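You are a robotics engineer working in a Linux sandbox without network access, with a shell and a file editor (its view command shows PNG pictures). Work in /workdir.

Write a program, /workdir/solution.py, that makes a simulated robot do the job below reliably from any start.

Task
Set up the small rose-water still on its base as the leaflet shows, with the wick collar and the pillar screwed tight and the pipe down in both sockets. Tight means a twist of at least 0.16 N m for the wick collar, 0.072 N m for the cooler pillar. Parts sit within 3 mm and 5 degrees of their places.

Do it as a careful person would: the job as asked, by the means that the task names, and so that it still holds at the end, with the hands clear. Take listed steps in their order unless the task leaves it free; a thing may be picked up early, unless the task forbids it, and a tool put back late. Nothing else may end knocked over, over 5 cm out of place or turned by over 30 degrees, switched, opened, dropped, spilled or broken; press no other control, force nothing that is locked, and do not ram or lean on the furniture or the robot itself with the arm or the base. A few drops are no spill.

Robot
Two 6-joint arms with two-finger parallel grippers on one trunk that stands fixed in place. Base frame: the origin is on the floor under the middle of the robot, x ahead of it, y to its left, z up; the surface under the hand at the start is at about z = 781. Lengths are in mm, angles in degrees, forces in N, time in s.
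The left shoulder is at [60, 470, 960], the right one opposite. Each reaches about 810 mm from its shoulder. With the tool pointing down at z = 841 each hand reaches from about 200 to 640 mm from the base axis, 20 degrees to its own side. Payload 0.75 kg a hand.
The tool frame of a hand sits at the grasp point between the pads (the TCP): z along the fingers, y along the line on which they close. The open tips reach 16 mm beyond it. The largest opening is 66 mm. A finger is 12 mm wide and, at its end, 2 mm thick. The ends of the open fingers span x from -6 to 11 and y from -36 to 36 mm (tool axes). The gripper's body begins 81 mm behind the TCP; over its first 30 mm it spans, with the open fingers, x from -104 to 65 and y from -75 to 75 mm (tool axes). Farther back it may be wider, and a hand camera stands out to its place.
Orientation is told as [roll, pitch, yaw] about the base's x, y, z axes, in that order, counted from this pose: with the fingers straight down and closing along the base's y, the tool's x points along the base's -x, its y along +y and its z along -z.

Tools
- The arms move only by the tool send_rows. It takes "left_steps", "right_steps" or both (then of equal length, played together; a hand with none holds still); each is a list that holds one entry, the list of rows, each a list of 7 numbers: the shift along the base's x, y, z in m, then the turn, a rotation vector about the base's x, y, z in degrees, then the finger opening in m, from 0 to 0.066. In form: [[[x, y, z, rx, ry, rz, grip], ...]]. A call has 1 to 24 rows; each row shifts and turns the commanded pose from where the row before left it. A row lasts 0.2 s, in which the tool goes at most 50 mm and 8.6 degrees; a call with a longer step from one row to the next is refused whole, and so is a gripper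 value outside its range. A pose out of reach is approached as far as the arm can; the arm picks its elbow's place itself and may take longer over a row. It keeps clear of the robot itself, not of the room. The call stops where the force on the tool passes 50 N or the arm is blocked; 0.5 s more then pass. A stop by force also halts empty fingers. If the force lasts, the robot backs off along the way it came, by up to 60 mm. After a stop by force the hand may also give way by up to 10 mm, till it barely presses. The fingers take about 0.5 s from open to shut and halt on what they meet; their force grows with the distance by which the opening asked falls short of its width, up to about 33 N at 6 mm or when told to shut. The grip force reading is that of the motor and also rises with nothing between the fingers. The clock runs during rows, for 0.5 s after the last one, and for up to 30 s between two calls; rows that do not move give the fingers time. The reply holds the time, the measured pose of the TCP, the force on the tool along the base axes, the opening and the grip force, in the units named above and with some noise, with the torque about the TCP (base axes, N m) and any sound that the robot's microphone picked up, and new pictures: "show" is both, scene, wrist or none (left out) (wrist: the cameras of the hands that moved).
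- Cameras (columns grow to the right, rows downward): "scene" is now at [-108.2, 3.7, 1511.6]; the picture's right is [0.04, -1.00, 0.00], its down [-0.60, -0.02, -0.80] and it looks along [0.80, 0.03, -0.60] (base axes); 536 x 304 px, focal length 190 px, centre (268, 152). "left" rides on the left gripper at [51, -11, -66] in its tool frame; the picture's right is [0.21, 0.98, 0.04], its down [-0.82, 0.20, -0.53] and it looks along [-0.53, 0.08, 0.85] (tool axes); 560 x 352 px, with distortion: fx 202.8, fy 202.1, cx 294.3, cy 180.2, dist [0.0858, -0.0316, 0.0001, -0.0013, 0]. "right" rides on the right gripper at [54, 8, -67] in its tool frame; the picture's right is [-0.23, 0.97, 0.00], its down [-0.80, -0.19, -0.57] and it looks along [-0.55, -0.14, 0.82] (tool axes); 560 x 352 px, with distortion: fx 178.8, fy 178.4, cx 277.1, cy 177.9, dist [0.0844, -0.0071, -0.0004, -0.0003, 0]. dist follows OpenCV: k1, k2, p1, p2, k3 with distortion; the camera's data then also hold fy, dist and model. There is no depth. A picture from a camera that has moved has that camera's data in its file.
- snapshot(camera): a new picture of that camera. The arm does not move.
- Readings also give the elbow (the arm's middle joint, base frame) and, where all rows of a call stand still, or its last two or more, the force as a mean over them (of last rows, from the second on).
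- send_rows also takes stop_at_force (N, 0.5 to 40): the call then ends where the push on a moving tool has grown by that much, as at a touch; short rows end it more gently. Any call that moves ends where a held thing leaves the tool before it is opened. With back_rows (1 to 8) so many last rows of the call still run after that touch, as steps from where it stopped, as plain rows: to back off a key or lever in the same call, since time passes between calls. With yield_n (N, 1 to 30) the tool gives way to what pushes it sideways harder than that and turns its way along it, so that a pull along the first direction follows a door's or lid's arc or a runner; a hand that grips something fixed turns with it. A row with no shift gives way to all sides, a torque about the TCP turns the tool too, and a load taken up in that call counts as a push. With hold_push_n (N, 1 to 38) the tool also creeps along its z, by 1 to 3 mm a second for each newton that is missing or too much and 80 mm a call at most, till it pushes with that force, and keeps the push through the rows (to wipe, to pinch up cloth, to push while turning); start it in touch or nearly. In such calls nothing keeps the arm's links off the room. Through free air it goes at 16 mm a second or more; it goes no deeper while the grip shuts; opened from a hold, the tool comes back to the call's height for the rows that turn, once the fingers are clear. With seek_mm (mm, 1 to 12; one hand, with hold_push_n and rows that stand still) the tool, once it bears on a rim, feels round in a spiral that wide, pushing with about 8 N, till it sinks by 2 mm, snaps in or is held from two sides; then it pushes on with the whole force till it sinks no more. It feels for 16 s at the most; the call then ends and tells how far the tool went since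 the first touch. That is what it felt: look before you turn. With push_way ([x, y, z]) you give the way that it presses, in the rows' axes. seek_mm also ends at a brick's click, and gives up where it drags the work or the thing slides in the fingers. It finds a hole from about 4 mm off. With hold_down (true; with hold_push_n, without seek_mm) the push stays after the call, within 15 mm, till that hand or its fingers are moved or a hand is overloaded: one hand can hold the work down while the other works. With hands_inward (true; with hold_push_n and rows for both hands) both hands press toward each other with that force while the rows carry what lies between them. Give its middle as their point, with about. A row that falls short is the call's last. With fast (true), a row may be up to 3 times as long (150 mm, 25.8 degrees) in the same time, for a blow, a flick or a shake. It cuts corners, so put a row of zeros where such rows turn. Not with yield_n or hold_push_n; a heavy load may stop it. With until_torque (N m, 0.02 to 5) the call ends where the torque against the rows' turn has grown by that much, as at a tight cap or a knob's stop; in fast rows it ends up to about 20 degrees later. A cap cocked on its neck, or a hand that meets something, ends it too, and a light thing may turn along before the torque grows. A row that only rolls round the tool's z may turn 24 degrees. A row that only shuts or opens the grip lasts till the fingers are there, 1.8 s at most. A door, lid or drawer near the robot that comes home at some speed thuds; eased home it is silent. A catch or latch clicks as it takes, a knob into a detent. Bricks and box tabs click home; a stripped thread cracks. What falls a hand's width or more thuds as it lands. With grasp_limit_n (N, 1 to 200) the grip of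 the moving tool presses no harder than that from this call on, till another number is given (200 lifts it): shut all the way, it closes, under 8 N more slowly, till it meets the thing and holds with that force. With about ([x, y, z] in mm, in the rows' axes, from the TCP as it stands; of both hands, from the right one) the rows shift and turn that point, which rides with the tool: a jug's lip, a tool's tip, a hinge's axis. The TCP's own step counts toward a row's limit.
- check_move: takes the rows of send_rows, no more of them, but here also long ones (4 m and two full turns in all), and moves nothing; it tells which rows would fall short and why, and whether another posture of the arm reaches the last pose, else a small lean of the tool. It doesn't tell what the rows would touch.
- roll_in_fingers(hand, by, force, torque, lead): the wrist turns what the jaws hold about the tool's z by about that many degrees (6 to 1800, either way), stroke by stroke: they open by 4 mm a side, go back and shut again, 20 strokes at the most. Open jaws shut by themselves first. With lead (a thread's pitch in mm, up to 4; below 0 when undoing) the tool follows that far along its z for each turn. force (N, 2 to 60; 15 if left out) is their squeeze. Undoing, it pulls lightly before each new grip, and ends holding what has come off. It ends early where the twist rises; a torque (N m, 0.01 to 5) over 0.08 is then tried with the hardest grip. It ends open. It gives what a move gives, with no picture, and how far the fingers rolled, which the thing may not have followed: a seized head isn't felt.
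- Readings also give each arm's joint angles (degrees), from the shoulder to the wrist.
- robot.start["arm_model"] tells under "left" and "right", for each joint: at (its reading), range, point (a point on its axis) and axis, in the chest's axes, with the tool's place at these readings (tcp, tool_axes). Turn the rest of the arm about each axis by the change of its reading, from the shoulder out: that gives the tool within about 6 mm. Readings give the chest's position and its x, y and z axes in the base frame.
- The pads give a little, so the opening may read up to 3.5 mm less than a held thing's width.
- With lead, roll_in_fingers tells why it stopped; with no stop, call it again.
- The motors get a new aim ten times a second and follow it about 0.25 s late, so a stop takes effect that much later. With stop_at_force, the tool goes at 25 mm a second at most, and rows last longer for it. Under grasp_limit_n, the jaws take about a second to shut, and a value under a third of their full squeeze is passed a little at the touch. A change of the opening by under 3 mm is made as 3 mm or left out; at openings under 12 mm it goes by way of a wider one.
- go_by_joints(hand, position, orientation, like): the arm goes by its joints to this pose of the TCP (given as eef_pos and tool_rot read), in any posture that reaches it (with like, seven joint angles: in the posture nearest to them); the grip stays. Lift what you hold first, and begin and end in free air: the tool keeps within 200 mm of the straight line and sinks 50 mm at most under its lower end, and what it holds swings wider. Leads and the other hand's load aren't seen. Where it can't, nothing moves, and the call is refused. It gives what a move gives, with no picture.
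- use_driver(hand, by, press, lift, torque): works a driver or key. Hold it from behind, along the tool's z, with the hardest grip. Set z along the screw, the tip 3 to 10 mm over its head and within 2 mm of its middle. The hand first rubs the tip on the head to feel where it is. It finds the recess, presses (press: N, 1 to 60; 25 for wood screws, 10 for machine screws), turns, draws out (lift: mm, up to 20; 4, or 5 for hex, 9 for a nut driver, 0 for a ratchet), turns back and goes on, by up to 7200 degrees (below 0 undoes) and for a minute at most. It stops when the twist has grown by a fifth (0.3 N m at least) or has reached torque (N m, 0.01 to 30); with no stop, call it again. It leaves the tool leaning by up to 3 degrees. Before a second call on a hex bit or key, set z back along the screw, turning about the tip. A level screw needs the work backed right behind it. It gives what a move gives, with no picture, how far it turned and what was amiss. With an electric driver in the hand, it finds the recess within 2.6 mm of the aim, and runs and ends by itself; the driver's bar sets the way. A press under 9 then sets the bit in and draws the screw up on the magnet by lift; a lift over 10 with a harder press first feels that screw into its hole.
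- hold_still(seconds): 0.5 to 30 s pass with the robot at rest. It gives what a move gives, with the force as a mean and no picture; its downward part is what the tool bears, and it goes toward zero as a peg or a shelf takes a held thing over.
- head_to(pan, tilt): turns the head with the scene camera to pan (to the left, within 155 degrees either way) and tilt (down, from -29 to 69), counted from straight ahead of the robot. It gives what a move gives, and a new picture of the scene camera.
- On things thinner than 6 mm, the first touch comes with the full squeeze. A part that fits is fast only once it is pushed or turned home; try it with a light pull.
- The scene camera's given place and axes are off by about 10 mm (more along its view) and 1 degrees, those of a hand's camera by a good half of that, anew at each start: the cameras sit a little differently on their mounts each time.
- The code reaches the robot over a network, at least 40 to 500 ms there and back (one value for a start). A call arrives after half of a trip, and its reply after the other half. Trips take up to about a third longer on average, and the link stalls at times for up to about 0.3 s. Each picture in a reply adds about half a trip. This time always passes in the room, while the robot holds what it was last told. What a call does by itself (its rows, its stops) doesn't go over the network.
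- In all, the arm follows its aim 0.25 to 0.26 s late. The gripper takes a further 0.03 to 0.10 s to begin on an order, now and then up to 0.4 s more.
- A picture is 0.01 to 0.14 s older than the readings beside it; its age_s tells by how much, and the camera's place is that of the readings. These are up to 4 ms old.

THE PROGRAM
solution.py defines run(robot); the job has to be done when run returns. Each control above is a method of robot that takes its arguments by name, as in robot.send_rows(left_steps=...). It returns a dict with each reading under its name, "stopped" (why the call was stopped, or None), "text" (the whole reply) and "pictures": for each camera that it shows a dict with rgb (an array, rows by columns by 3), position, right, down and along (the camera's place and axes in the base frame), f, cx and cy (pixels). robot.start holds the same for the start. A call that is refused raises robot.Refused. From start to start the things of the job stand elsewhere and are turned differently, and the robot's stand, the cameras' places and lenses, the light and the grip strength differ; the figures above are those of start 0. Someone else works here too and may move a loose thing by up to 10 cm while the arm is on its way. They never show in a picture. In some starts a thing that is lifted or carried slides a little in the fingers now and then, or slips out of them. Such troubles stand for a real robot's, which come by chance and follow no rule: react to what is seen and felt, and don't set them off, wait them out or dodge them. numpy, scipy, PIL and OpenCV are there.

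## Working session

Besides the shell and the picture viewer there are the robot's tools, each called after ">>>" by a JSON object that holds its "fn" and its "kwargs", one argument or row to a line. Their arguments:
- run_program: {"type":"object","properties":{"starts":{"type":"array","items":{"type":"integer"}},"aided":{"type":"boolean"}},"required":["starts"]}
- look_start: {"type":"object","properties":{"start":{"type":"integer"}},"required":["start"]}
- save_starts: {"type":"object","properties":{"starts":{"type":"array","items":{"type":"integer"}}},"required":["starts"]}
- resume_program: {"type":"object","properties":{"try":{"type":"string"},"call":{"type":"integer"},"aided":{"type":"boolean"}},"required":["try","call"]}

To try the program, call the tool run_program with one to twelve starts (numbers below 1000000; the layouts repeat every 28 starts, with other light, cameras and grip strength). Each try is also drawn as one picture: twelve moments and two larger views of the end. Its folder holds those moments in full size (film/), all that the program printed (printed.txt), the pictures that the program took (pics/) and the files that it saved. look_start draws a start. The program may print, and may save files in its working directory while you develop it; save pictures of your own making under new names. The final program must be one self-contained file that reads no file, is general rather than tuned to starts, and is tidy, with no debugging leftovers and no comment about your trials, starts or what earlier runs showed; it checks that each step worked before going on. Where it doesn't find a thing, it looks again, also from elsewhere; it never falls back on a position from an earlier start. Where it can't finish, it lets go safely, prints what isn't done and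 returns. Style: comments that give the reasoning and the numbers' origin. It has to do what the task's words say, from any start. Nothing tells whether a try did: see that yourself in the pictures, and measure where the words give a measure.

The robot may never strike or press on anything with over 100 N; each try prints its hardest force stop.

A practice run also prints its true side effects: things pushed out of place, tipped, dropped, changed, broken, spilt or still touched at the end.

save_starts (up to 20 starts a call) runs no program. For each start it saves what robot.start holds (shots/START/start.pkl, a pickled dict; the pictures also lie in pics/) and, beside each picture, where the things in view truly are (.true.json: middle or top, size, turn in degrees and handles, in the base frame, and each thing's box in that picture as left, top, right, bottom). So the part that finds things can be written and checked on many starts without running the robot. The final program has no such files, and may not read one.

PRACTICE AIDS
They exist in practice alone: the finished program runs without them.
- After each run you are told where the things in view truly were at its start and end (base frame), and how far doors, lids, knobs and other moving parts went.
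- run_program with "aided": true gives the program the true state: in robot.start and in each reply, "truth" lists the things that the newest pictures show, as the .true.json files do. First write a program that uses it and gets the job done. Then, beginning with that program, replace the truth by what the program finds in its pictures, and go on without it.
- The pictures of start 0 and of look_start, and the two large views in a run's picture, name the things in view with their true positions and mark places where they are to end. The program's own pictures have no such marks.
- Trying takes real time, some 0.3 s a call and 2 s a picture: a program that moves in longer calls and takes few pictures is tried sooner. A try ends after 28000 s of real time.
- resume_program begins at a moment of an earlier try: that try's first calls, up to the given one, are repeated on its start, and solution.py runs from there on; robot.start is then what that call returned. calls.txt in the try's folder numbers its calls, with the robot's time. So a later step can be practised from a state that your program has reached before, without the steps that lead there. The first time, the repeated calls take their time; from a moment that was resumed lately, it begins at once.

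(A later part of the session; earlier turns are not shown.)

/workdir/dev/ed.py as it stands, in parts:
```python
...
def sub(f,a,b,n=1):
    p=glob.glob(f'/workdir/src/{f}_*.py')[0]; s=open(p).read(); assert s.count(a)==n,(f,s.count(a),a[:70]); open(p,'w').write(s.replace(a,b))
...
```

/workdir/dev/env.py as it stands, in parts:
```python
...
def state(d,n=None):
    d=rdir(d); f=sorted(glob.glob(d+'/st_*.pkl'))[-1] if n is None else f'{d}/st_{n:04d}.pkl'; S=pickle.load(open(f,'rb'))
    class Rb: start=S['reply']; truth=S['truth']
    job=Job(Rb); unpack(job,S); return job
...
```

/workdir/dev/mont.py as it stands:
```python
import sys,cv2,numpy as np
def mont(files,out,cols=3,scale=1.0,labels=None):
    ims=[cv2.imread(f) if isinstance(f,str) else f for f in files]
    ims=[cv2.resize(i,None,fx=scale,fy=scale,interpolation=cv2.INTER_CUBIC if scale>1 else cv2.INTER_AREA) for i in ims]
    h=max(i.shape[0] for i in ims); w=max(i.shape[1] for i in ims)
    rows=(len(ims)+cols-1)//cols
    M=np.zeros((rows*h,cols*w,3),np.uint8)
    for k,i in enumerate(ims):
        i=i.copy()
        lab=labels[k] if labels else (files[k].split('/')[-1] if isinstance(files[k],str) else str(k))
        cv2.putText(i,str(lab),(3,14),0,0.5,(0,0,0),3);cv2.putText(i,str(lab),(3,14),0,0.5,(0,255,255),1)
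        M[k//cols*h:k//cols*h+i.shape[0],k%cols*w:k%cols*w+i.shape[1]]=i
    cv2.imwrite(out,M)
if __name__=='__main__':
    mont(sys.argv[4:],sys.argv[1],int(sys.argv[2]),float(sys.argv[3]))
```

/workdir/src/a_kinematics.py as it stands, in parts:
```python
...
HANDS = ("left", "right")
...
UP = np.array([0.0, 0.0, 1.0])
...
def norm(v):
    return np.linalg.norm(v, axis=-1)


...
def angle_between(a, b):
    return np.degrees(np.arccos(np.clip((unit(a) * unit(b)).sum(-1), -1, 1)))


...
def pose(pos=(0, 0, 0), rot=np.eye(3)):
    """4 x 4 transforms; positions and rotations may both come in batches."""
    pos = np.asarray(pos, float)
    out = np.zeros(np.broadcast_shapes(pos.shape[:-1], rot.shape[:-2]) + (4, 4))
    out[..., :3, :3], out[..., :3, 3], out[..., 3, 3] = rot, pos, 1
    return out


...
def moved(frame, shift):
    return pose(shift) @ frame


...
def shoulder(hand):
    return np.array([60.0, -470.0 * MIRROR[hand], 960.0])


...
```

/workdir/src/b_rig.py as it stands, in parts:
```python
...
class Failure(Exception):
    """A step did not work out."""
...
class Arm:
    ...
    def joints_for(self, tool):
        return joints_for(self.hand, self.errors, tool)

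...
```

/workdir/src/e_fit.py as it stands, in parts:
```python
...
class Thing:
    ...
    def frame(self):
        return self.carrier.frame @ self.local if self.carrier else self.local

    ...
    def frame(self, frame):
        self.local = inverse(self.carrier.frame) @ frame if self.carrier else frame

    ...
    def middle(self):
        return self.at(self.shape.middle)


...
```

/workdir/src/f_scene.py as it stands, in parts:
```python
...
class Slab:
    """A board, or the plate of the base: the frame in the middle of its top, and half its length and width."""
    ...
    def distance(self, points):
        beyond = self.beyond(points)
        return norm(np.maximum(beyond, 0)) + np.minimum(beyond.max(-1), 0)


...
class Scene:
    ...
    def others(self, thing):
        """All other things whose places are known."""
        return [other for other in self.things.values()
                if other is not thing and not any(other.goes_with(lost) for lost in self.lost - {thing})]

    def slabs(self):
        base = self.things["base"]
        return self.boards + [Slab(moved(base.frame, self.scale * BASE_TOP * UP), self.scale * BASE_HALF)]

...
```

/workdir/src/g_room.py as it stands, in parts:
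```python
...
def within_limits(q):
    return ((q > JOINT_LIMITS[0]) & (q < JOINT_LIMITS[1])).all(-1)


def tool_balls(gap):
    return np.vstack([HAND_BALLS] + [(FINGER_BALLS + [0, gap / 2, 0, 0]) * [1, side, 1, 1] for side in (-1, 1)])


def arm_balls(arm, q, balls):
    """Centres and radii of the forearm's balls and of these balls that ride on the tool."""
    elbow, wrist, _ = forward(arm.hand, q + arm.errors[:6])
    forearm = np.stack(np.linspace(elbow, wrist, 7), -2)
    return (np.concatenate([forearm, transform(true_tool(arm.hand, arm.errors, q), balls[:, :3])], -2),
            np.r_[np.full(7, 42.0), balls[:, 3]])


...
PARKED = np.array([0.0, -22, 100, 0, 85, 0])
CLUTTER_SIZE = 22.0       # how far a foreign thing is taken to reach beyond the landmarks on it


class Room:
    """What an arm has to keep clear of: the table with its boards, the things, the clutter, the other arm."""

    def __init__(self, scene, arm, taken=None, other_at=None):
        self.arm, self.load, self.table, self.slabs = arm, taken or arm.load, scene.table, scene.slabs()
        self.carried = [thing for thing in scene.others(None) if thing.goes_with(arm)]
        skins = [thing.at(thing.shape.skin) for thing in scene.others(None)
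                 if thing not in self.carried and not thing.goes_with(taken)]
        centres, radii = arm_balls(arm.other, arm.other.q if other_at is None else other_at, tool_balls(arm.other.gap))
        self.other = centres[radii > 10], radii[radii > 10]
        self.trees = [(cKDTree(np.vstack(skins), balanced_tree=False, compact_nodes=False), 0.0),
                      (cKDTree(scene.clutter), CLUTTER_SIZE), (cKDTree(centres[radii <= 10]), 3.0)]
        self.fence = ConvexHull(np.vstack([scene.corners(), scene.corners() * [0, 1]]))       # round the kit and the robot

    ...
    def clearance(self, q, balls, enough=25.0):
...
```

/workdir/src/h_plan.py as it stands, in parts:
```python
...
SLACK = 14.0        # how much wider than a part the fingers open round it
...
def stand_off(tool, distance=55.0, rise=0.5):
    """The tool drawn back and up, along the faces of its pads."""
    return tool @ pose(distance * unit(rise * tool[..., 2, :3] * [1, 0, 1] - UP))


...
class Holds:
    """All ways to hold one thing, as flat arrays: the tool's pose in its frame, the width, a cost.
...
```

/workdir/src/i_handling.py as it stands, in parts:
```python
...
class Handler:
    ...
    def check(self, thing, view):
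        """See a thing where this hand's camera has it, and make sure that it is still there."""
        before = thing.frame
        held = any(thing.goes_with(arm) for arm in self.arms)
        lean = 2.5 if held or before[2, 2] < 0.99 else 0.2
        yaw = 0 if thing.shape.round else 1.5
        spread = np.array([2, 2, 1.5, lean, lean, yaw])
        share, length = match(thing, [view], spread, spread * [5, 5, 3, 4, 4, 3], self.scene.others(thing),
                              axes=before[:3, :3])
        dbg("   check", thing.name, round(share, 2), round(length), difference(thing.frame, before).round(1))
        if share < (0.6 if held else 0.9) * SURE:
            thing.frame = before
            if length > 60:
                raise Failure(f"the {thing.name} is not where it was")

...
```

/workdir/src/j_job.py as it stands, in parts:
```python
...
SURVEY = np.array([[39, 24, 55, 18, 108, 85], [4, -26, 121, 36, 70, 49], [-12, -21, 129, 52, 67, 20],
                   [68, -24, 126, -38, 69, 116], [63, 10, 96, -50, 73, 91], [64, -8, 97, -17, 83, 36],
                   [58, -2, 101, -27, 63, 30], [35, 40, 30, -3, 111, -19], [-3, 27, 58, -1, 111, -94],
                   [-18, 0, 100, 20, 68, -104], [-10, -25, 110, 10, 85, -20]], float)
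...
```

```bash
cd /workdir && cat src/j_job.py
```

```text
# ======================================================================================
# The job
# ======================================================================================

# Postures high over the table from which a hand's camera sees its half of it. They turn every joint, so
# that the calibration can tell the joints' errors apart, and they keep the two arms clear of each other.
SURVEY = np.array([[39, 24, 55, 18, 108, 85], [4, -26, 121, 36, 70, 49], [-12, -21, 129, 52, 67, 20],
                   [68, -24, 126, -38, 69, 116], [63, 10, 96, -50, 73, 91], [64, -8, 97, -17, 83, 36],
                   [58, -2, 101, -27, 63, 30], [35, 40, 30, -3, 111, -19], [-3, 27, 58, -1, 111, -94],
                   [-18, 0, 100, 20, 68, -104], [-10, -25, 110, 10, 85, -20]], float)
TRIES = 6       # for each step
MISHAPS = Failure, ValueError, IndexError       # the last two are how numpy tells of an empty search or a singular fit


class Job(Handler):
    def __init__(self, robot):
        super().__init__(Rig(robot), Scene())
        self.turned, self.tight = {}, set()      # degrees by screwed part, and those that are tight
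        self.base_drawn = self.burner_tried = False

    def explore(self):
        """Look over the table with both hands, calibrate the arms from those pictures, and find the things."""
        views = []
        for attempt in range(3):
            for q in SURVEY + attempt * np.array([-3, -2, -2, 0, 0, 15]):
                self.rig.play({arm: arm.aims(arm.sweep(q)) for arm in self.arms}, rest=1, show="wrist")
                views += self.rig.views()
            self.rig.call("head_to", pan=0, tilt=48)
            errors, landmarks, sightings = calibrate(views + self.rig.views())
            keep(self, views, errors, landmarks, sightings)  # dbg
            for arm in self.arms:
                arm.errors = errors[arm.hand]
                arm.anchor(PARKED)
            try:
                self.scene.explore(views, landmarks)
                return
            except Failure as failure:
                print(f"Looking again: {failure}.")
        raise Failure("the kit is not to be seen")

    def take_stock(self, sought=None):
        """Look over the table anew with the empty hands, and find whatever is not where it was thought to be."""
        scene, views = self.scene, []
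        for arm in (arm for arm in self.arms if not arm.load):
            arm.opening = FULL_OPENING
            postures = SURVEY + RANDOM.uniform(-1, 1, SURVEY.shape) * [8, 3, 3, 8, 5, 25]
            for q in postures[Room(scene, arm).clearance(postures, tool_balls(FULL_OPENING), 40) > 35]:
                with suppress(Failure):
                    self.travel(arm, q)
                    views.append(self.rig.snapshot(arm.hand))
            self.park(arm)
        scene.review(views, self.arms, sought)

    def recover(self, set_down):
        """After a mishap: draw the hands back, and put their loads down if asked."""
        for arm in self.arms:
            if arm.load and not arm.still_holds and arm.load.carrier is arm:
                arm.load.ride_on(None)
                self.scene.lost.add(arm.load)
            if arm.load and arm.load.carrier is not arm:
                arm.load = None
        for arm in sorted(self.arms, key=lambda arm: bool(arm.load)):
            with suppress(Failure):
                if Room(self.scene, arm).clearance(arm.q, hand_and_load(arm)) < 20:
                    if arm.load:
                        self.lift(arm, -40 if arm is self.burner_holder else 40)
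                    else:
                        self.release(arm, 0 if arm.other.load else 0.5)
            if arm.load:
                self.check_load(arm, self.rig.snapshot(arm.hand))
                arm.unsure = True
            self.park(arm)
        if set_down:
            self.free_hands()

    def free_hands(self, keep=None):
        # The burner comes last: it may need the other hand.
        for thing in reversed(self.scene.things.values()):
            if thing.carrier in self.arms and thing is not keep:
                self.set_down(thing)

    def draw_nearer(self, name):
        """Slide the bare base by the stretch of its brass rim that is nearest to its middle."""
        base = self.scene.things[name]
        start, goal, holds, plans = base.frame, nearer_place(self.scene), Holds(base), []
        for arm in self.arms:
            room = Room(self.scene, arm, base, PARKED)
            costs = holds.costs_at(room, start, 0) + holds.costs_at(room, goal, 0) + norm(holds.tools[:, :2, 3]) / 2
            plans.append((costs.min(), arm, costs.argmin()))
        cost, arm, index = min(plans, key=lambda plan: plan[0])
        dbg("  base", difference(goal, start).round(), far_reach(base, start).round(), far_reach(base, goal).round(), round(cost, 1), arm.hand)
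        if np.isfinite(cost) and far_reach(base, goal) < far_reach(base, start) - 8:
            self.reach(arm, base, holds.tools[index], holds.widths[index], 0.5)
            self.base_drawn = True
            arm.grip(0, grasp_limit_n=200.0)
            for _ in range(3):       # the soft arm falls short at first
                arm.glide(goal @ holds.tools[index], 3)
            base.frame = arm.tool @ inverse(holds.tools[index])
            base.frame = pose([*base.frame[:2, 3], start[2, 3]], about(2, heading(base.frame[:3, 0])))
            arm.glide(arm.tool, focus=None)
            self.release(arm)
            self.take_stock()
            dbg("  base", difference(base.frame, start).round(), far_reach(base, base.frame).round())
        self.base_drawn = True

    @property
    def burner_holder(self):
        """The hand that has the burner by the side of its tank, if any."""
        return next((arm for arm in self.arms if arm.load is self.scene.things["burner"] and arm.hold[2, 2] > -0.1), None)

    def hold_up_burner(self, holder):
        """The burner spins freely in its well, and two hands have no room there. So it is held up for the screwing."""
        burner = self.scene.things["burner"]
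        axial = pose((33 * burner.scale + 18) * UP, about(2, heading(holder.hold[:3, 2])) @ TOOL_DOWN)
        hands = [(holder.other, tool, 30) for tool in swung(axial, np.array([90.0, 180, -90]))]
        self.park(holder.other)
        self.carry(holder, meeting_place(self.scene, burner, [(holder, holder.hold, holder.gap), *hands], 30)[0])

    def seat_collar(self):
        scene, collar, burner = self.scene, self.scene.things["collar"], self.scene.things["burner"]
        holder = self.burner_holder
        if not holder:
            self.free_hands()
        costs = {arm: 0 if arm.load is collar else direct_cost(scene, arm, collar, hold_like(arm, 29, 0, 100))
                 for arm in self.arms}
        if holder and costs[holder.other] > RELAY:
            self.seat("burner")
        # The hand that screws is also the one that lifts the burner out and puts it back.
        arm = holder.other if holder else min(self.arms, key=lambda arm: min(costs[arm], RELAY) + direct_cost(
            scene, arm, burner, hold_like(arm, 29, 0, 400)))
        if costs[arm] > RELAY:
            self.relay(collar)
        self.park(self.burner_holder or self.fetch(burner, hold_like(arm.other, 50, 105)))
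        self.fetch(collar, hold_like(arm, 29, 0))
        self.hold_up_burner(arm.other)
        tools = self.scene.seat("collar") @ swung(moved(arm.hold, 5 * UP), BEARINGS)
        prices, spans = best_stroke(tool_costs(Room(self.scene, arm), tools, arm.gap, rise=0))
        if not np.isfinite(prices).any():
            raise Failure("the collar cannot be brought over the burner")
        self.insert(arm, BEARINGS[prices.argmin()])
        # The first stroke is made before letting go, so that the thread holds the collar.
        collar.ride_on(burner)
        self.twist(arm, collar, spans[prices.argmin()], -3 * collar.frame[:3, 2])
        self.turned["collar"] = spans[prices.argmin()]
        self.release(arm, rise=0)
        return arm

    def seat(self, name):
        thing = self.scene.things[name]
        lost = thing in self.scene.lost
        if lost or not thing.carrier and norm(self.scene.misfit(name)) < 15:     # after a mishap it may be home all the same
            place = self.scene.seat(name)[:3, 3]
            self.scene.lost.discard(thing)
            with suppress(Failure):
                self.verify(min(self.arms, key=lambda arm: (bool(arm.load), norm(place - shoulder(arm.hand)))), thing)
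            if lost and not self.scene.seated(name):
                self.scene.lost.add(thing)
                raise Failure(f"the {name} is nowhere to be seen")
        if not self.scene.seated(name):
            self.turned[name] = 0
            self.tight.discard(name)
            if name == "collar":
                arm = self.seat_collar()
            else:
                self.free_hands(keep=thing)
                arm = self.place(thing)
                self.release(arm)
            self.verify(arm, thing)
        self.burner_tried = True
        print("Seated the {}: {:.1f} mm aside, {:.1f} mm up, {:.1f} degrees off.".format(name, *self.scene.misfit(name)))

    def tighten(self, name):
        """Screw a part down stroke by stroke, till the twist that is asked for keeps showing. The pads slip
        soon beyond it, and so they spare the thread."""
        thing, seat = self.scene.things[name], SEATS[name]
        arms, rise = self.arms, 0.5
        if name == "collar":
            holder = self.burner_holder
            if not holder or holder.q[0] < 15:
                holder = holder or self.fetch(thing.carrier, hold_like(None, 50, 105))
                self.hold_up_burner(holder)
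            arms, rise = [holder.other], 0
        arm, hold, width, span = plan_strokes(self.scene, arms, thing, rise)
        if rise:
            self.park(arm.other)
        else:       # The thread would draw low fingertips onto the tank, and their rubbing would pass for tightness.
            hold = moved(hold, 3 * UP)
        self.reach(arm, thing, hold, width, rise)
        # Pads that slip for long walk off a part sideways, so the torque is read every 20 degrees. The reading holds
        # the joints' friction. A stroke with open fingers, and the early strokes, tell how much that is at each stop.
        stops = int(np.ceil(span / 20))
        step = span / stops
        idle = [[self.twist(arm, thing, step)] for _ in range(stops)]
        due = 360 * seat.thread / seat.pitch       # a thread takes from 0.7 to 1.2 times as many degrees
        last = max(1.5 * due, self.turned[name] + due / 2)
        stop, twists, squeeze, first = stops, [0.0] * 8, 22.0, thing.middle
        while name not in self.tight and self.turned[name] < last:
            overdue = self.turned[name] > 1.25 * due
            resists = twists[-1] > 0.06 or overdue
            if stop == stops or resists:
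                squeeze += 4 * (resists and twists[-1] < seat.torque + 0.06)
                self.swing_back(arm, thing, hold, width, -stop * step, -(stop % stops) * step)
                self.shut(arm, thing, width, squeeze)
                stop %= stops
            # Each stroke drags the base a little, so the hand leads it back.
            back = np.clip(first - thing.middle, -5, 5) * [1, 1, 0] * (thing.root.name == "base")
            torque = self.twist(arm, thing, step, back / stops)
            excess = torque - np.median(idle[stop])
            self.turned[name] += step
            thing.frame = thing.frame @ pose(-np.clip(self.scene.misfit(name)[1], 0, step * seat.pitch / 360) * UP)
            dbg("   stroke", round(self.turned[name]), round(torque, 3), round(excess, 3), squeeze, stop, back.round(1))
            truth(self, arm, thing)  # dbg
            if self.turned[name] < 0.65 * due:
                idle[stop].append(torque)
            else:
                twists.append(excess)
            # The reading scatters by 0.03 N m, so a short run of readings has to show twice that on top.
            # The friction with open fingers alone may be off by 0.15 N m; then the count has to agree too.
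            felt = max(np.median(twists[-5:]) - 0.06, np.median(twists[-8:]) - (0 if overdue else 0.02))
            if felt > seat.torque and (overdue or len(idle[stop]) > 2):
                self.tight.add(name)
            stop += 1
        self.release(arm, rise)
        if self.verify(arm, thing) > 2.5 or name not in self.tight:
            self.tight.discard(name)
            raise Failure(f"the {name} has not come down tight")
        print(f"Tightened the {name}: {self.turned[name]:.0f} degrees, {np.median(twists[-3:]):.2f} N m.")

    def open_steps(self):
        """What is still to do, in the leaflet's order."""
        steps, base = [], self.scene.things.get("base")
        if base and far_reach(base, base.frame) > 20 and not (self.base_drawn or self.burner_tried):
            steps.append((self.draw_nearer, "base"))
        for name, seat in SEATS.items():
            if not base or not self.scene.seated(name):
                steps.append((self.seat, name))
            if seat.thread and name not in self.tight:
                steps.append((self.tighten, name))
        if self.burner_tried:       # it is out of its well while the collar is screwed on
            steps.sort(key=lambda step: step[1] != "collar")
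        return steps

    def work(self):
        self.explore()
        failures, troubled = Counter(), False
        while steps := self.open_steps():
            step, name = steps[0]
            try:
                mark(self, "recover" if troubled else step.__name__, name)  # dbg
                if troubled:
                    self.recover(set_down=failures[name] > 2 or all(arm.load for arm in self.arms))
                    self.take_stock(self.scene.things[name])
                else:
                    step(name)
                troubled = False
            except MISHAPS as failure:
                failures[name] += 1
                if not isinstance(failure, Failure): dbg(__import__("traceback").format_exc())  # dbg
                dbg("FAIL", name, failure, self.rig.robot.n)
                if failures[name] >= TRIES:
                    raise
                print(f"Starting over with the {name}: {failure}.")
                troubled = True


def run(robot):
    robot = Rec(robot)  # dbg
    job = Job(robot)
    try:
        job.work()
        for arm in job.arms:
            job.park(arm)
        print("The still is set up.")
    except MISHAPS as failure:
        for _ in range(3 * (job.scene.front is not None)):
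            with suppress(*MISHAPS):
                job.recover(set_down=True)
                break
        print(f"Stopped: {failure}. Not done: "
              + (", ".join(f"{step.__name__} the {name}" for step, name in job.open_steps()) or "park the arms") + ".")
    report(job)  # dbg
```

```bash
cd /workdir && cat src/b_rig.py && cat dev/ed.py && cat dev/x18.py
```

```text
# ======================================================================================
# Driving the arms
# ======================================================================================

FULL_OPENING = 66.0
PAD = np.array([2.5, 0.0, 16.0])      # the middle of the fingertips, in the tool frame


class Failure(Exception):
    """A step did not work out."""


class NoPlan(Failure):
    """A step was not begun, as there is no way to do it."""


class Arm:
    def __init__(self, rig, hand):
        self.rig, self.hand = rig, hand
        self.errors = np.zeros(len(ERROR_SPREAD))
        self.load, self.load_width = None, 0.0    # the thing in the fingers, and their gap on it
        self.unsure = False            # whether the load may lie otherwise in the fingers than is thought
        self.view = None               # the last picture of the hand's camera
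        self.adrift = True             # whether `aim` is only a guess, as it is at first and after a stop
        self.update()
        self.aim = self.q              # the joint angles that the motors are told
        self.wanted = self.q           # where the joints are meant to be
        self.drag = np.full(6, 0.5)    # for the three big joints: 0 after a move down in angle, 1 after one up
        self.trim = np.zeros((2, 6))   # what the last moves have shown beyond lag(), for either way
        self.opening = FULL_OPENING

    def reading(self, name):
        return self.rig.reply[f"{self.hand}_{name}"]

    def update(self):
        self.q = read_joints(self.hand, self.rig.reply)
        self.tool = true_tool(self.hand, self.errors, self.q)

    @property
    def frame(self):
        return self.tool

    @property
    def hold(self):
        """The tool's pose in the frame of its load."""
        return inverse(self.load.frame) @ self.tool

    @property
    def pinch(self):
        """The point of its load that the pads have."""
        return self.hold[:3] @ [*PAD - 8 * UP, 1] / self.load.scale

    def goes_with(self, other):
        return self is other

    @property
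    def gap(self):
        return self.reading("finger_gap")

    @property
    def still_holds(self):
        return self.gap > 0.5 * self.load_width - 0.8

    @property
    def other(self):
        return next(arm for arm in self.rig.arms.values() if arm is not self)

    def joints_for(self, tool):
        return joints_for(self.hand, self.errors, tool)

    def lag(self, q):
        """Degrees by which the big joints stop beyond their aim, as measured. The shoulder's friction grows
        with the arm's lever: it is 3 degrees (30 mm) when a stretched arm rises."""
        lever = norm((forward(self.hand, q)[1] - shoulder(self.hand))[:2])
        falling, rising = self.trim + [[0.09, 0.0056 * lever, 0.55, 0, 0, 0], [-0.09, 0.0025 * (lever - 350), 0.15, 0, 0, 0]]
        return falling + self.drag * (rising - falling)

    def anchor(self, q):
        """Rows are relative; this absolute move tells where the commanded pose is."""
        goal = forward(self.hand, q)[2]
        angles = Rotation.from_matrix(goal[:3, :3] @ TOOL_DOWN).as_euler("xyz", degrees=True)
        self.rig.call("go_by_joints", hand=self.hand, position=goal[:3, 3].tolist(), orientation=angles.tolist(),
                      like=np.insert(q, 2, 0).tolist())
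        self.aim, self.wanted, self.adrift = q, self.q, False
        self.trim *= 0

    def aims(self, path):
        """Motor aims that lead the joints along a path."""
        # A tiny move is not worth turning the shoulder's friction round.
        rate = [12, 5 * (np.abs(path[:, 1] - self.wanted[1]).max() > 0.25 or self.drag[1] < 1), 5, 0, 0, 0]
        aims = []
        for q in path:
            self.drag = np.clip(self.drag + (q - self.wanted) * rate, 0, 1)
            self.wanted = q
            aims.append(q - self.lag(q))
        return aims

    def follow(self, path, focus, **options):
        """Whatever the point `focus` of the tool ends off its path goes into the trim for the next move."""
        self.rig.play({self: self.aims(path)}, **options)
        if focus is not None:
            shift = ((forward(self.hand, self.q)[2] - forward(self.hand, self.wanted)[2]) @ pose(focus))[:3, 3]
            jac = jacobian(self.hand, self.wanted, pose(focus))[:3]
            miss = np.linalg.solve(jac.T @ jac + 0.5 * np.eye(6), jac.T @ shift)
            self.trim = np.clip(self.trim + np.minimum([2 - 2 * self.drag, 2 * self.drag], 1) * miss, -1.5, 1.5)
            self.wanted = self.wanted + miss

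    def trace(self, tools, focus=None, **options):
        """Lead the tool through these poses, as nearly as the joints' ranges allow."""
        path = np.unwrap(np.vstack([self.wanted, self.joints_for(tools)]), period=360, axis=0)[1:].clip(*JOINT_RANGE)
        if norm(difference(true_tool(self.hand, self.errors, path), tools)).max() > 20:
            raise Failure(f"a move would leave the {self.hand} arm's reach")
        self.follow(path, focus, **options)

    def glide(self, goal, step=10, focus=PAD / 2):
        """Go straight to a pose, `step` mm to a row."""
        start = true_tool(self.hand, self.errors, self.wanted)
        way = difference(goal, start)
        share = np.linspace(0, 1, int(max(norm(way[:3]) / step, norm(way[3:]) / 4)) + 2)[1:, None]
        self.trace(pose(start[:3, 3] + share * way[:3], turn(share * way[3:]) @ start[:3, :3]), focus)

    def sweep(self, stations, speed=1.0):
        """Joint angles, one set to a row, straight from station to station, with a soft start and stop."""
        stations = np.vstack([self.wanted, stations])
        fine = np.vstack([np.linspace(a, b, 30) for a, b in zip(stations, stations[1:])])
        steps = difference(*(forward(self.hand, part)[2] for part in (fine[1:], fine[:-1])))
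        rows = np.cumsum(np.r_[0, np.maximum(norm(steps[:, :3]) / 40, norm(steps[:, 3:]) / 7.5) / speed + 1e-6])
        count = int(rows[-1]) + 3
        pace = np.minimum(np.minimum(np.arange(count), np.arange(count)[::-1]) + 1, 3)
        return np.array([np.interp(np.cumsum(pace) / pace.sum() * rows[-1], rows, joint) for joint in fine.T]).T

    def grip(self, opening, **options):
        self.opening = float(np.clip(opening, 0, FULL_OPENING))
        self.rig.play({self: [self.aim]}, rest=1, **options)


class Rig:
    def __init__(self, robot):
        self.robot, self.reply = robot, robot.start
        self.arms = {hand: Arm(self, hand) for hand in HANDS}

    def call(self, control, **arguments):
        try:
            self.reply = {**self.reply, "pictures": {}, "heard": "", **getattr(self.robot, control)(**arguments)}
        except self.robot.Refused as refusal:
            raise Failure(f"{control} was refused: {refusal}") from refusal
        for arm in self.arms.values():
            arm.update()
        return self.reply

    def views(self):
        views = [View(name, self.reply) for name in self.reply["pictures"]]
        for view in views:
            if view.name in HANDS:
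                view.tool, view.frame = view.placed(self.arms[view.name].errors)
                self.arms[view.name].view = view
        return views

    def snapshot(self, camera):
        self.call("snapshot", camera=camera)
        return self.views()[0]

    def play(self, paths, rest=0, show=None, **options):
        """Send lists of joint aims as rows; a shorter list waits at its end."""
        length = max(len(path) for path in paths.values()) + rest
        rows = {}
        for arm, path in paths.items():
            frames = forward(arm.hand, np.vstack([arm.aim, *path] + [path[-1]] * (length - len(path))))[2]
            rows[arm], arm.aim = difference(frames[1:], frames[:-1]), path[-1]
        # A row may span 50 mm and 8.6 degrees; longer ones are cut up.
        cuts = 1 + np.max([np.maximum(norm(r[:, :3]) / 49, norm(r[:, 3:]) / 8.5) for r in rows.values()], 0).astype(int)
        for arm, steps in rows.items():
            steps = np.repeat(steps / cuts[:, None], cuts, 0)
            rows[arm] = np.c_[steps[:, :3] / 1000, steps[:, 3:], np.full(len(steps), arm.opening / 1000)].tolist()
        for first in range(0, cuts.sum(), 24):
            pictures = {"show": show} if show and first + 24 >= cuts.sum() else {}
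            self.call("send_rows", **{arm.hand + "_steps": [rows[arm][first:first + 24]] for arm in rows},
                      **pictures, **options)
            for arm in paths:
                arm.adrift |= "out of reach" in self.reply["text"]
            if trouble := self.trouble():
                for arm in paths:
                    arm.aim, arm.wanted, arm.adrift = arm.q, arm.q, True
                raise Failure(trouble)

    def trouble(self):
        for arm in self.arms.values():
            if arm.load and not arm.still_holds:
                return f"the {arm.load.name} has slipped out of the fingers"
        # A wrist that lets go while it is twisted is also reported so, but it is short by degrees only.
        if "out of reach" in self.reply["text"] and "short by 0.0 mm" not in self.reply["text"]:
            return "a pose was out of reach"
        if "thud" in str(self.reply["heard"]):
            return "something was heard to fall"
        return self.reply["stopped"]
import glob
def sub(f,a,b,n=1):
    p=glob.glob(f'/workdir/src/{f}_*.py')[0]; s=open(p).read(); assert s.count(a)==n,(f,s.count(a),a[:70]); open(p,'w').write(s.replace(a,b))
def span(f,a,z,b):
    """replace from the start of a up to the start of z (z=None: to the end)"""
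    p=glob.glob(f'/workdir/src/{f}_*.py')[0]; s=open(p).read(); assert s.count(a)==1,(f,s.count(a),a[:70]); i=s.index(a); j=len(s) if z is None else s.index(z,i+1); open(p,'w').write(s[:i]+b+s[j:])
from env import *
import re,collections
O=pickle.load(open('../runs/047_start105/probe.pkl','rb')); why=collections.Counter(); hit=[];free=[]
class A: errors=np.zeros(18)
for h,F,t in O:
    A.hand=h
    m=re.search(r"\(row (\d+): ([^;]*); short by ([\d.]+)",t); why[m[2] if m else 'ok']+=1
    if m and 'body' in m[2] and int(m[1])>6:
        C,R=arm_balls(A,backward(h,moved(F[int(m[1])-1],[5,0,0])),tool_balls(66)); hit.append((C,R))
    elif not m: free.append(arm_balls(A,backward(h,F[-1]),tool_balls(66)))
print(why)
L=load(rdir('046s105')); A.hand='left'
hit+=[arm_balls(A,read_joints('left',L[i][2]),tool_balls(66)) for i in (927,977)]
R=hit[0][1]; H=np.array([c for c,_ in hit]); Fr=np.array([c for c,_ in free])
def dist(C,X,Z,Rr,Zc):
    a=norm(np.maximum(C[...,::2]-[X,Z],0)); b=norm(np.maximum(np.stack([norm(np.abs(C[...,:2]-[60,0])-[0,470])-Rr,C[...,2]-Zc],-1),0))
    return (np.minimum(a,b)-R).min(-1)
import itertools
res=sorted(((dist(H,*p)>0).sum()*2+(dist(Fr,*p)<0).sum(),(dist(H,*p)>0).sum(),p) for p in itertools.product(range(100,200,10),range(860,940,10),range(50,150,15),range(900,1100,40)))
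print(res[:5]); p=res[0][2]; print(np.sort(dist(H,*p)).round(), dist(H,*p)[-2:], np.sort(dist(Fr,*p))[:20].round())
for C in H[dist(H,*p)>5]: print(C[0].round(),C[6].round(),C[26].round(),C[21].round())
```

```bash
cd /workdir && sed -n 1,200p src/a_kinematics.py | head -70 && grep -n "class Slab" -A22 src/f_scene.py
```

```text
from collections import Counter
from contextlib import suppress
from copy import copy
from functools import cached_property, lru_cache, partial
from itertools import chain, islice

import cv2
import numpy as np
from scipy import ndimage, sparse
from scipy.linalg import block_diag
from scipy.sparse.csgraph import connected_components
from scipy.spatial import ConvexHull, cKDTree
from scipy.spatial.transform import Rotation

# ======================================================================================
# Geometry and the arms' kinematics (mm and degrees throughout)
# ======================================================================================

HANDS = ("left", "right")
MIRROR = {"left": -1.0, "right": 1.0}     # joints 1, 4 and 6 of the left arm count the other way
UP = np.array([0.0, 0.0, 1.0])
TOOL_DOWN = np.diag([-1.0, 1.0, -1.0])    # the tool's axes at roll = pitch = yaw = 0
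# Link sizes as robot.start["arm_model"] gives them; the upper arm has a 60 mm dog-leg.
UPPER_ARM = np.array([59.6, 0.0, 300.0])
FOREARM = 300.0
WRIST_TO_TCP = 199.9
# The joints' ranges, less the 3 to 5 degrees that the robot keeps off their ends, and short of a straight elbow or wrist.
JOINT_RANGE = np.array([[-170, -100, 16, -170, 5, -170], [170, 67.5, 173, 170, 122, 170]])
RANDOM = np.random.default_rng(0)


def norm(v):
    return np.linalg.norm(v, axis=-1)


def unit(v):
    return v / np.maximum(norm(v), 1e-9)[..., None]


def wrap(angle):
    return (angle + 180.0) % 360.0 - 180.0


def heading(v):
    return np.degrees(np.arctan2(v[..., 1], v[..., 0]))


def angle_between(a, b):
    return np.degrees(np.arccos(np.clip((unit(a) * unit(b)).sum(-1), -1, 1)))


def about(axis, angle):
    """Rotation matrices about the coordinate axis 0, 1 or 2."""
    a = np.radians(np.asarray(angle, float))
    i, j = (axis + 1) % 3, (axis + 2) % 3
    rot = np.zeros(a.shape + (3, 3))
    rot[..., axis, axis] = 1
    rot[..., i, i] = rot[..., j, j] = np.cos(a)
    rot[..., j, i] = np.sin(a)
    rot[..., i, j] = -np.sin(a)
    return rot


def turn(vector):
    return Rotation.from_rotvec(np.array(vector, float), degrees=True).as_matrix()


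def turn_vector(rot):
    return Rotation.from_matrix(np.array(rot)).as_rotvec(degrees=True)

52:class Slab:
53-    """A board, or the plate of the base: the frame in the middle of its top, and half its length and width."""
54-
55-    def __init__(self, frame, half):
56-        self.frame, self.half = frame, half
57-
58-    def beyond(self, points):
59-        local = (points - self.frame[:3, 3]) @ self.frame[:3, :3]
60-        return np.concatenate([np.abs(local[..., :2]) - self.half, local[..., 2:]], -1)
61-
62-    def distance(self, points):
63-        beyond = self.beyond(points)
64-        return norm(np.maximum(beyond, 0)) + np.minimum(beyond.max(-1), 0)
65-
66-
67-def find_board(views, spots, top):
68-    """The rectangle round these spots, at this height, whose sides show best."""
69-    yaws, margins = np.arange(0, 360, 1.5), np.arange(12, 130, 2)
70-    outward, along = np.moveaxis(about(2, yaws)[..., :2], -1, 0)
71-    offsets = (outward @ spots.T).max(1)[:, None] + margins
72-    stretch = np.linspace((along @ spots.T).min(1), (along @ spots.T).max(1), 10).T
73-    points = offsets[..., None, None] * outward[:, None, None] + (stretch[..., None] * along[:, None])[:, None]
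74-    pairs = np.stack([points, points + along[:, None, None]], -2) + top * UP
```

```bash
cd /workdir/dev && cat > /tmp/e1.py <<'EOF'
from ed import *
sub('g','''CLUTTER_SIZE = 22.0       # how far a foreign thing is taken to reach beyond the landmarks on it
''','''CLUTTER_SIZE = 22.0       # how far a foreign thing is taken to reach beyond the landmarks on it
# The robot's trunk, as far as check_move bars it: a beam across, and a column under each shoulder.
TRUNK = [Slab(pose(860 * UP), [190, 600]), *(Slab(pose(shoulder(hand) - 20 * UP), [95, 95]) for hand in HANDS)]
''')
sub('g','''arm, taken or arm.load, scene.table, scene.slabs()''','''arm, taken or arm.load, scene.table, scene.slabs() + TRUNK''')
sub('g','''the things, the clutter, the other arm."""''','''the things, the clutter, the rest of the robot."""''')
# C
sub('i','''            if length > 60:
                raise Failure(f"the {thing.name} is not where it was")''','''            if length > 60 + thing.shape.radius:       # a glimpse of a large thing proves nothing
                raise Failure(f"the {thing.name} is not where it was")''')
EOF
python3 /tmp/e1.py 2>&1 || (cp /tmp/e1.py e1.py; python3 e1.py); grep -n "radius" ../src/d_shapes.py | head; cat t10.py; cat env.py
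```

```text
Traceback (most recent call last):
  File "/tmp/e1.py", line 1, in <module>
    from ed import *
ModuleNotFoundError: No module named 'ed'
6:    """Rings of points round the z axis of a frame. The profile lists (radius, height) from the foot up the
24:def bent_tube(material, radius, half_span, height, bend, ends):
29:    return np.vstack([lathe([(radius, 0)], frame, 16)[0] for frame in frames]), [material] * (len(frames) - 1)
73:        self.radius = norm(self.edge - self.middle).max()
from env import *
import env
job=state(sys.argv[1],int(sys.argv[2])); sc=job.scene; th=sc.things[sys.argv[3]]
print(th.middle.round(),th.frame[:3,2].round(2),'table',sc.table.round(),'seat',sc.seat(th.name)[:3,3].round(), [(o.name,(o.middle-th.middle).round()) for o in sc.others(th) if norm(o.middle-th.middle)<150])
seat,lift=sc.seat(th.name),sc.scale*SEATS[th.name].depth+45
H=Holds(th)
for a in job.arms:
    room=Room(sc,a,th,PARKED); take=H.costs_at(room,th.frame,40)+H.cost; put=hold_for(seat,lift)(H,room)+H.cost
    for nm,c in(('take',take),('put',put)):
        o=np.argsort(c)[:4]; print(a.hand,nm,np.isfinite(c).sum(),[(round(c[k]),round(H.widths[k]),round(angle_between(H.tools[k,:3,2],-UP))) for k in o if np.isfinite(c[k])])
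try: plan_passage(sc,job.arms,th,hold_for(seat,lift))
except Failure as f: print(f)
import sys,glob,pickle,time,json,os
sys.path.insert(0,'/workdir/dev')
for _f in sorted(glob.glob('/workdir/src/*.py')): exec(compile(open(_f).read(),_f,'exec'))
from mont import mont
np.set_printoptions(linewidth=200,suppress=True,precision=2)
def load(d):
    L=[]; f=open(d+'/log.pkl','rb')
    while True:
        try: L.append(pickle.load(f))
        except Exception: return L
def truths(L):
    T={}
    for _,_,r in L:
        for t in r.get('truth') or []: T[t['name']]=t
    return T
def dbg(*a): print(*a)
def mkview(n,r,errs,state=None):
    if state is not None: r=dict(state,pictures=r['pictures'])
    v=View(n,r)
    if n in HANDS: v.tool,v.frame=v.placed(errs[n])
    return v
def plane(v,o,ex,ey,xr,yr,z=4,grid=10):
    X,Y=np.meshgrid(np.arange(xr[0],xr[1],1/z),np.arange(yr[1],yr[0],-1/z))
    im=cv2.remap(v.rgb[...,::-1],v.pixels(o+X[...,None]*ex+Y[...,None]*ey).astype(np.float32),None,cv2.INTER_CUBIC)
    if grid:
        for x in range(int(np.ceil(xr[0]/grid))*grid,int(xr[1]),grid):
            for y in range(int(np.ceil(yr[0]/grid))*grid,int(yr[1]),grid):
                c=(int((x-xr[0])*z),int((yr[1]-y)*z)); cv2.drawMarker(im,c,(255,255,0) if x and y else (0,0,255),0,9 if x%50==0 and y%50==0 else 3)
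    return im
exec(open('/workdir/dev/tr.py').read())
def overlay(v,ts,half,z,others=(),c=None):
    ts=ts if isinstance(ts,list) else [ts]
    c=ts[0].middle if c is None else c; d=unit(c-v.eye); ex=unit(np.cross(d,UP)); ey=np.cross(ex,d); im=plane(v,c,ex,ey,(-half,half),(-half,half),z,0)
    for k,t in enumerate(ts):
        p=t.at(visible_outline(t,v,[o for o in [*ts,*others] if o is not t])[0])-v.eye; p=p[p@d>1]; p=p*(norm(c-v.eye)/(p@d))[:,None]
        for x,y in zip(p@ex,p@ey): cv2.circle(im,(int((x+half)*z*4),int((half-y)*z*4)),3,[(255,255,0),(0,255,0),(255,0,255)][k%3],-1,cv2.LINE_AA,2)
    return im
def survey_of(d):
    """calibrated survey views of a run (cached), with its truth"""
    d=sorted(glob.glob(f'/workdir/runs/{d.replace("s","*_start")}'))[-1]; L=load(d); T=truths(L[:13]); views=[]
    for name,a,r in L[1:13]: views+=[View(n,r) for n in r['pictures']]
    if not os.path.exists(d+'/cal2.pkl'):
        r=calibrate(views); pickle.dump((*r,[v.frame for v in views]),open(d+'/cal2.pkl','wb'))
    errs,marks,cnt,fr=pickle.load(open(d+'/cal2.pkl','rb'))
    for v,f in zip(views,fr):
        v.frame=f
        if v.name in HANDS: v.tool=v.placed(errs[v.name])[0]
    return [v for v in views if v.name in HANDS],errs,T,marks,cnt
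def rdir(d): return sorted(glob.glob(f'/workdir/runs/{d.replace("s","*_start")}'))[-1]
def state(d,n=None):
    d=rdir(d); f=sorted(glob.glob(d+'/st_*.pkl'))[-1] if n is None else f'{d}/st_{n:04d}.pkl'; S=pickle.load(open(f,'rb'))
    class Rb: start=S['reply']; truth=S['truth']
    job=Job(Rb); unpack(job,S); return job
def calls(d,lo,hi,text=False):
    L=load(rdir(d))
    for i in range(lo,hi+1):
        n,a,r=L[i]
        if n=='send_rows':
            for h in HANDS:
                if h+'_steps' in a:
                    s=np.array(a[h+'_steps'][0]); print(i,h[0],len(s),(s[:,:3].sum(0)*1000).round(),s[:,3:6].sum(0).round(),round(s[-1,6]*1e3),'gap',r[h+'_finger_gap'],r['time_s'],np.round(r[h+'_eef_pos']),np.delete(r[h+'_joint angles'],2).round(),'F',np.round(r[h+'_contact_force']),r['stopped'] or '')
        else: print(i,n,r.get('stopped') or '')
        if text: print('   ',[l for l in r['text'].split('\n') if not l.startswith(('left','right','time','chest','head'))])
    return L
def views_of(d,lo,hi,job,L=None):
    L=L or load(rdir(d)); errs={a.hand:a.errors for a in job.arms}; st={}; out=[]
    for i,(n,a,r) in enumerate(L[:hi+1]):
        st={**st,**r}
        if i>=lo: out+=[mkview(k,r,errs,st) for k in r.get('pictures',{}) if k in HANDS]
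    return out
```

```bash
cd /workdir && python3 dev/summ.py 046 101 | head -50
```

```text
046_start101 end@1094 1900.2 
  [seat collar@48] inhand burner 0.57 251 [-2.1 0.3 -0.2 -0.7 -9.4 -1.1]; 
  [tighten collar@124] strokes 1202:0.44 1221:0.35 1240:0.47 sq22 n55; 
  [seat basket@372] approach [ 0. -0.8 -2.1 0.1 0.3 -0. ] [-1.9, -1.3, 0.8]; verify basket 0.36 533 [ 0.1 -0.2 1.1]; 
  [seat pillar@462] check base 0.94 753 [ 4.7 -2.1 -1.1 -0.4 0.1 0.9]; 
  [tighten pillar@534] strokes 1560:0.12 1579:0.29 1597:0.37 sq30 n86; 
  [seat bottle@739] FAIL bottle the bottle has slipped out of the fingers 752; 
  [seat bottle@800] 2 descents; 
  [seat funnel@862] FAIL funnel no hand can bring the funnel to its place 862; 
  [seat funnel@910] FAIL funnel no hand can bring the funnel to its place 910; 
  [seat funnel@956] FAIL funnel no hand can bring the funnel to its place 956; 
  [seat funnel@1002] FAIL funnel no hand can bring the funnel to its place 1002; 
  [seat funnel@1048] FAIL funnel no hand can bring the funnel to its place 1048; 
  [seat funnel@1094] FAIL funnel no hand can bring the funnel to its place 1094; 
  [end@1094] FINAL pot [ 1.2 -2.7 0.1] yaw -89 tilt 0; FINAL basket [ 1.2 -2.7 1. ] yaw -100 tilt 0; FINAL funnel [-354.6 257.8 -79.8] yaw 67 tilt 62; FINAL drum [-353.7 41.8 -114.7] yaw 162 tilt 0; FINAL pipe [-355.4 -28. -193.6] yaw 165 tilt 0;
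```

```bash
cd /workdir/dev && rm -f e1.py && git diff --stat 2>/dev/null; diff -r ../src ../old/src12 | head -20; cat > x19.py <<'EOF'
from env import *
import env
job=state('046s101',862); sc=job.scene; th=sc.things['funnel']
print(th.middle.round(), th.frame[:3,2].round(2), [(o.name,(o.middle-th.middle).round()) for o in sc.others(th) if norm(o.middle-th.middle)<200])
d=norm(sc.clutter-th.middle); print('clutter',(sc.clutter[np.argsort(d)[:6]]-th.middle).round())
print([ (s.distance(th.middle).round(), s.frame[:3,3].round()) for s in sc.slabs()], sc.table)
H=Holds(th); a=job.arms[0]; room=Room(sc,a,th,PARKED)
tools=th.frame@H.tools
q=a.joints_for(np.stack([tools, moved(tools, 40 * UP), stand_off(tools, 25), stand_off(tools)]))
ok=within_limits(q); print(ok.sum(1), ok.all(0).sum(), (ok.all(0)&np.isfinite(H.cost)).sum())
idx=np.nonzero(ok.all(0)&np.isfinite(H.cost))[0]
res=[]
for k in idx:
    balls=tool_balls(min(H.widths[k]+SLACK,66))
    body,tips=(room.clearance(q[:,k],p,15).min(0) for p in (balls[balls[:,2]<-10],balls[balls[:,2]>=-10]))
    res.append((min(body,tips),k,body,tips))
for m,k,b,t in sorted(res,reverse=True)[:10]:
    C,R=arm_balls(a,q[0,k],tool_balls(min(H.widths[k]+SLACK,66))); 
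    print(k,H.widths[k].round(),round(b,1),round(t,1),q[0,k].round(),'tilt',angle_between(tools[k,:3,2],-UP).round(), 'table',(C[:,2]-R-sc.table).min().round(1),[ (s.distance(C)-R).min().round(1) for s in sc.slabs()],[(t.query(C)[0]-s-R).min().round(1) for t,s in room.trees])
for a in job.arms:
    print(Room(sc,a,None,PARKED).clearance(np.vstack([PARKED,SURVEY]),tool_balls(66),40).round())
    print([min((s.distance(C)-R).min() for s in TRUNK).round() for C,R in (arm_balls(a,q,tool_balls(66)) for q in np.vstack([PARKED,SURVEY]))])
EOF
python3 x19.py
```

```text
diff -r ../src/g_room.py ../old/src12/g_room.py
65,66d64
< # The robot's trunk, as far as check_move bars it: a beam across, and a column under each shoulder.
< TRUNK = [Slab(pose(860 * UP), [190, 600]), *(Slab(pose(shoulder(hand) - 20 * UP), [95, 95]) for hand in HANDS)]
70c68
<     """What an arm has to keep clear of: the table with its boards, the things, the clutter, the rest of the robot."""
---
>     """What an arm has to keep clear of: the table with its boards, the things, the clutter, the other arm."""
73c71
<         self.arm, self.load, self.table, self.slabs = arm, taken or arm.load, scene.table, scene.slabs() + TRUNK
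---
>         self.arm, self.load, self.table, self.slabs = arm, taken or arm.load, scene.table, scene.slabs()
diff -r ../src/i_handling.py ../old/src12/i_handling.py
45c45
<             if length > 60 + thing.shape.radius:       # a glimpse of a large thing proves nothing
---
>             if length > 60:
[702. 252. 803.] [-0.03 -0.9   0.43] []
clutter [[-307.  -22.   12.]
 [ 368.  -53.   89.]
 [   6. -435.   66.]
 [  11. -442.   79.]
 [ -21. -452.   22.]
 [  49. -435.  140.]]
[(np.float64(510.0), array([ 438., -350.,  809.])), (np.float64(39.0), array([520., 292., 809.])), (np.float64(202.0), array([466., -32., 807.]))] 786.8423922417653
[348 452 426 490] 327 262
1316 42.0 -1.4 -1.3 [ 15.  66.  31.  15.  59. 104.] tilt 28.0 table 3.7 [np.float64(463.4), np.float64(-1.4), np.float64(136.7)] [np.float64(43.4), np.float64(179.2), np.float64(741.5)]
3309 42.0 -0.4 -1.8 [ 23.  66.  31. -15.  59. 129.] tilt 27.0 table 3.5 [np.float64(426.8), np.float64(-1.8), np.float64(102.3)] [np.float64(26.8), np.float64(154.7), np.float64(672.3)]
3975 42.0 -1.4 -1.8 [ 22.  62.  38. -10.  53. -54.] tilt 28.0 table 3.3 [np.float64(387.9), np.float64(-1.8), np.float64(99.6)] [np.float64(27.3), np.float64(163.8), np.float64(649.9)]
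3273 42.0 -1.4 -1.9 [ 22.  61.  40. -10.  52. 126.] tilt 28.0 table 3.3 [np.float64(434.3), np.float64(-1.9), np.float64(107.1)] [np.float64(28.6), np.float64(166.6), np.float64(688.0)]
3796 42.0 -1.5 -2.0 [ 13.  64.  38.  29.  54. -88.] tilt 36.0 table 6.9 [np.float64(458.6), np.float64(-2.0), np.float64(142.8)] [np.float64(43.6), np.float64(185.5), np.float64(698.3)]
3094 42.0 -1.7 -2.0 [12. 64. 39. 29. 54. 92.] tilt 36.0 table 6.9 [np.float64(480.7), np.float64(-2.0), np.float64(144.4)] [np.float64(48.2), np.float64(186.3), np.float64(753.4)]
3832 42.0 0.3 -2.1 [ 14.  64.  35.  22.  56. -81.] tilt 32.0 table 6.9 [np.float64(445.6), np.float64(-2.1), np.float64(137.6)] [np.float64(42.0), np.float64(185.4), np.float64(688.0)]
3130 42.0 0.1 -2.2 [14. 64. 36. 22. 56. 98.] tilt 32.0 table 6.9 [np.float64(472.2), np.float64(-2.2), np.float64(140.7)] [np.float64(45.2), np.float64(185.7), np.float64(746.4)]
3868 42.0 1.9 -2.2 [ 16.  66.  30.  15.  59. -75.] tilt 28.0 table 6.9 [np.float64(432.5), np.float64(-2.2), np.float64(132.3)] [np.float64(41.3), np.float64(179.1), np.float64(678.5)]
3166 42.0 1.8 -2.3 [ 15.  65.  32.  15.  59. 104.] tilt 28.0 table 6.9 [np.float64(463.7), np.float64(-2.3), np.float64(137.1)] [np.float64(43.0), np.float64(182.0), np.float64(739.8)]
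[40. 40. 40. 40. 40. 40. 40. 40. 40. 40. 40. 40.]
[np.float64(262.0), np.float64(231.0), np.float64(175.0), np.float64(151.0), np.float64(128.0), np.float64(186.0), np.float64(205.0), np.float64(207.0), np.float64(195.0), np.float64(234.0), np.float64(242.0), np.float64(209.0)]
[40. 40. 40. 40. 40. 40. 40. 40. 40. 40. 40. 40.]
[np.float64(254.0), np.float64(232.0), np.float64(166.0), np.float64(147.0), np.float64(130.0), np.float64(191.0), np.float64(207.0), np.float64(209.0), np.float64(196.0), np.float64(235.0), np.float64(238.0), np.float64(198.0)]
```

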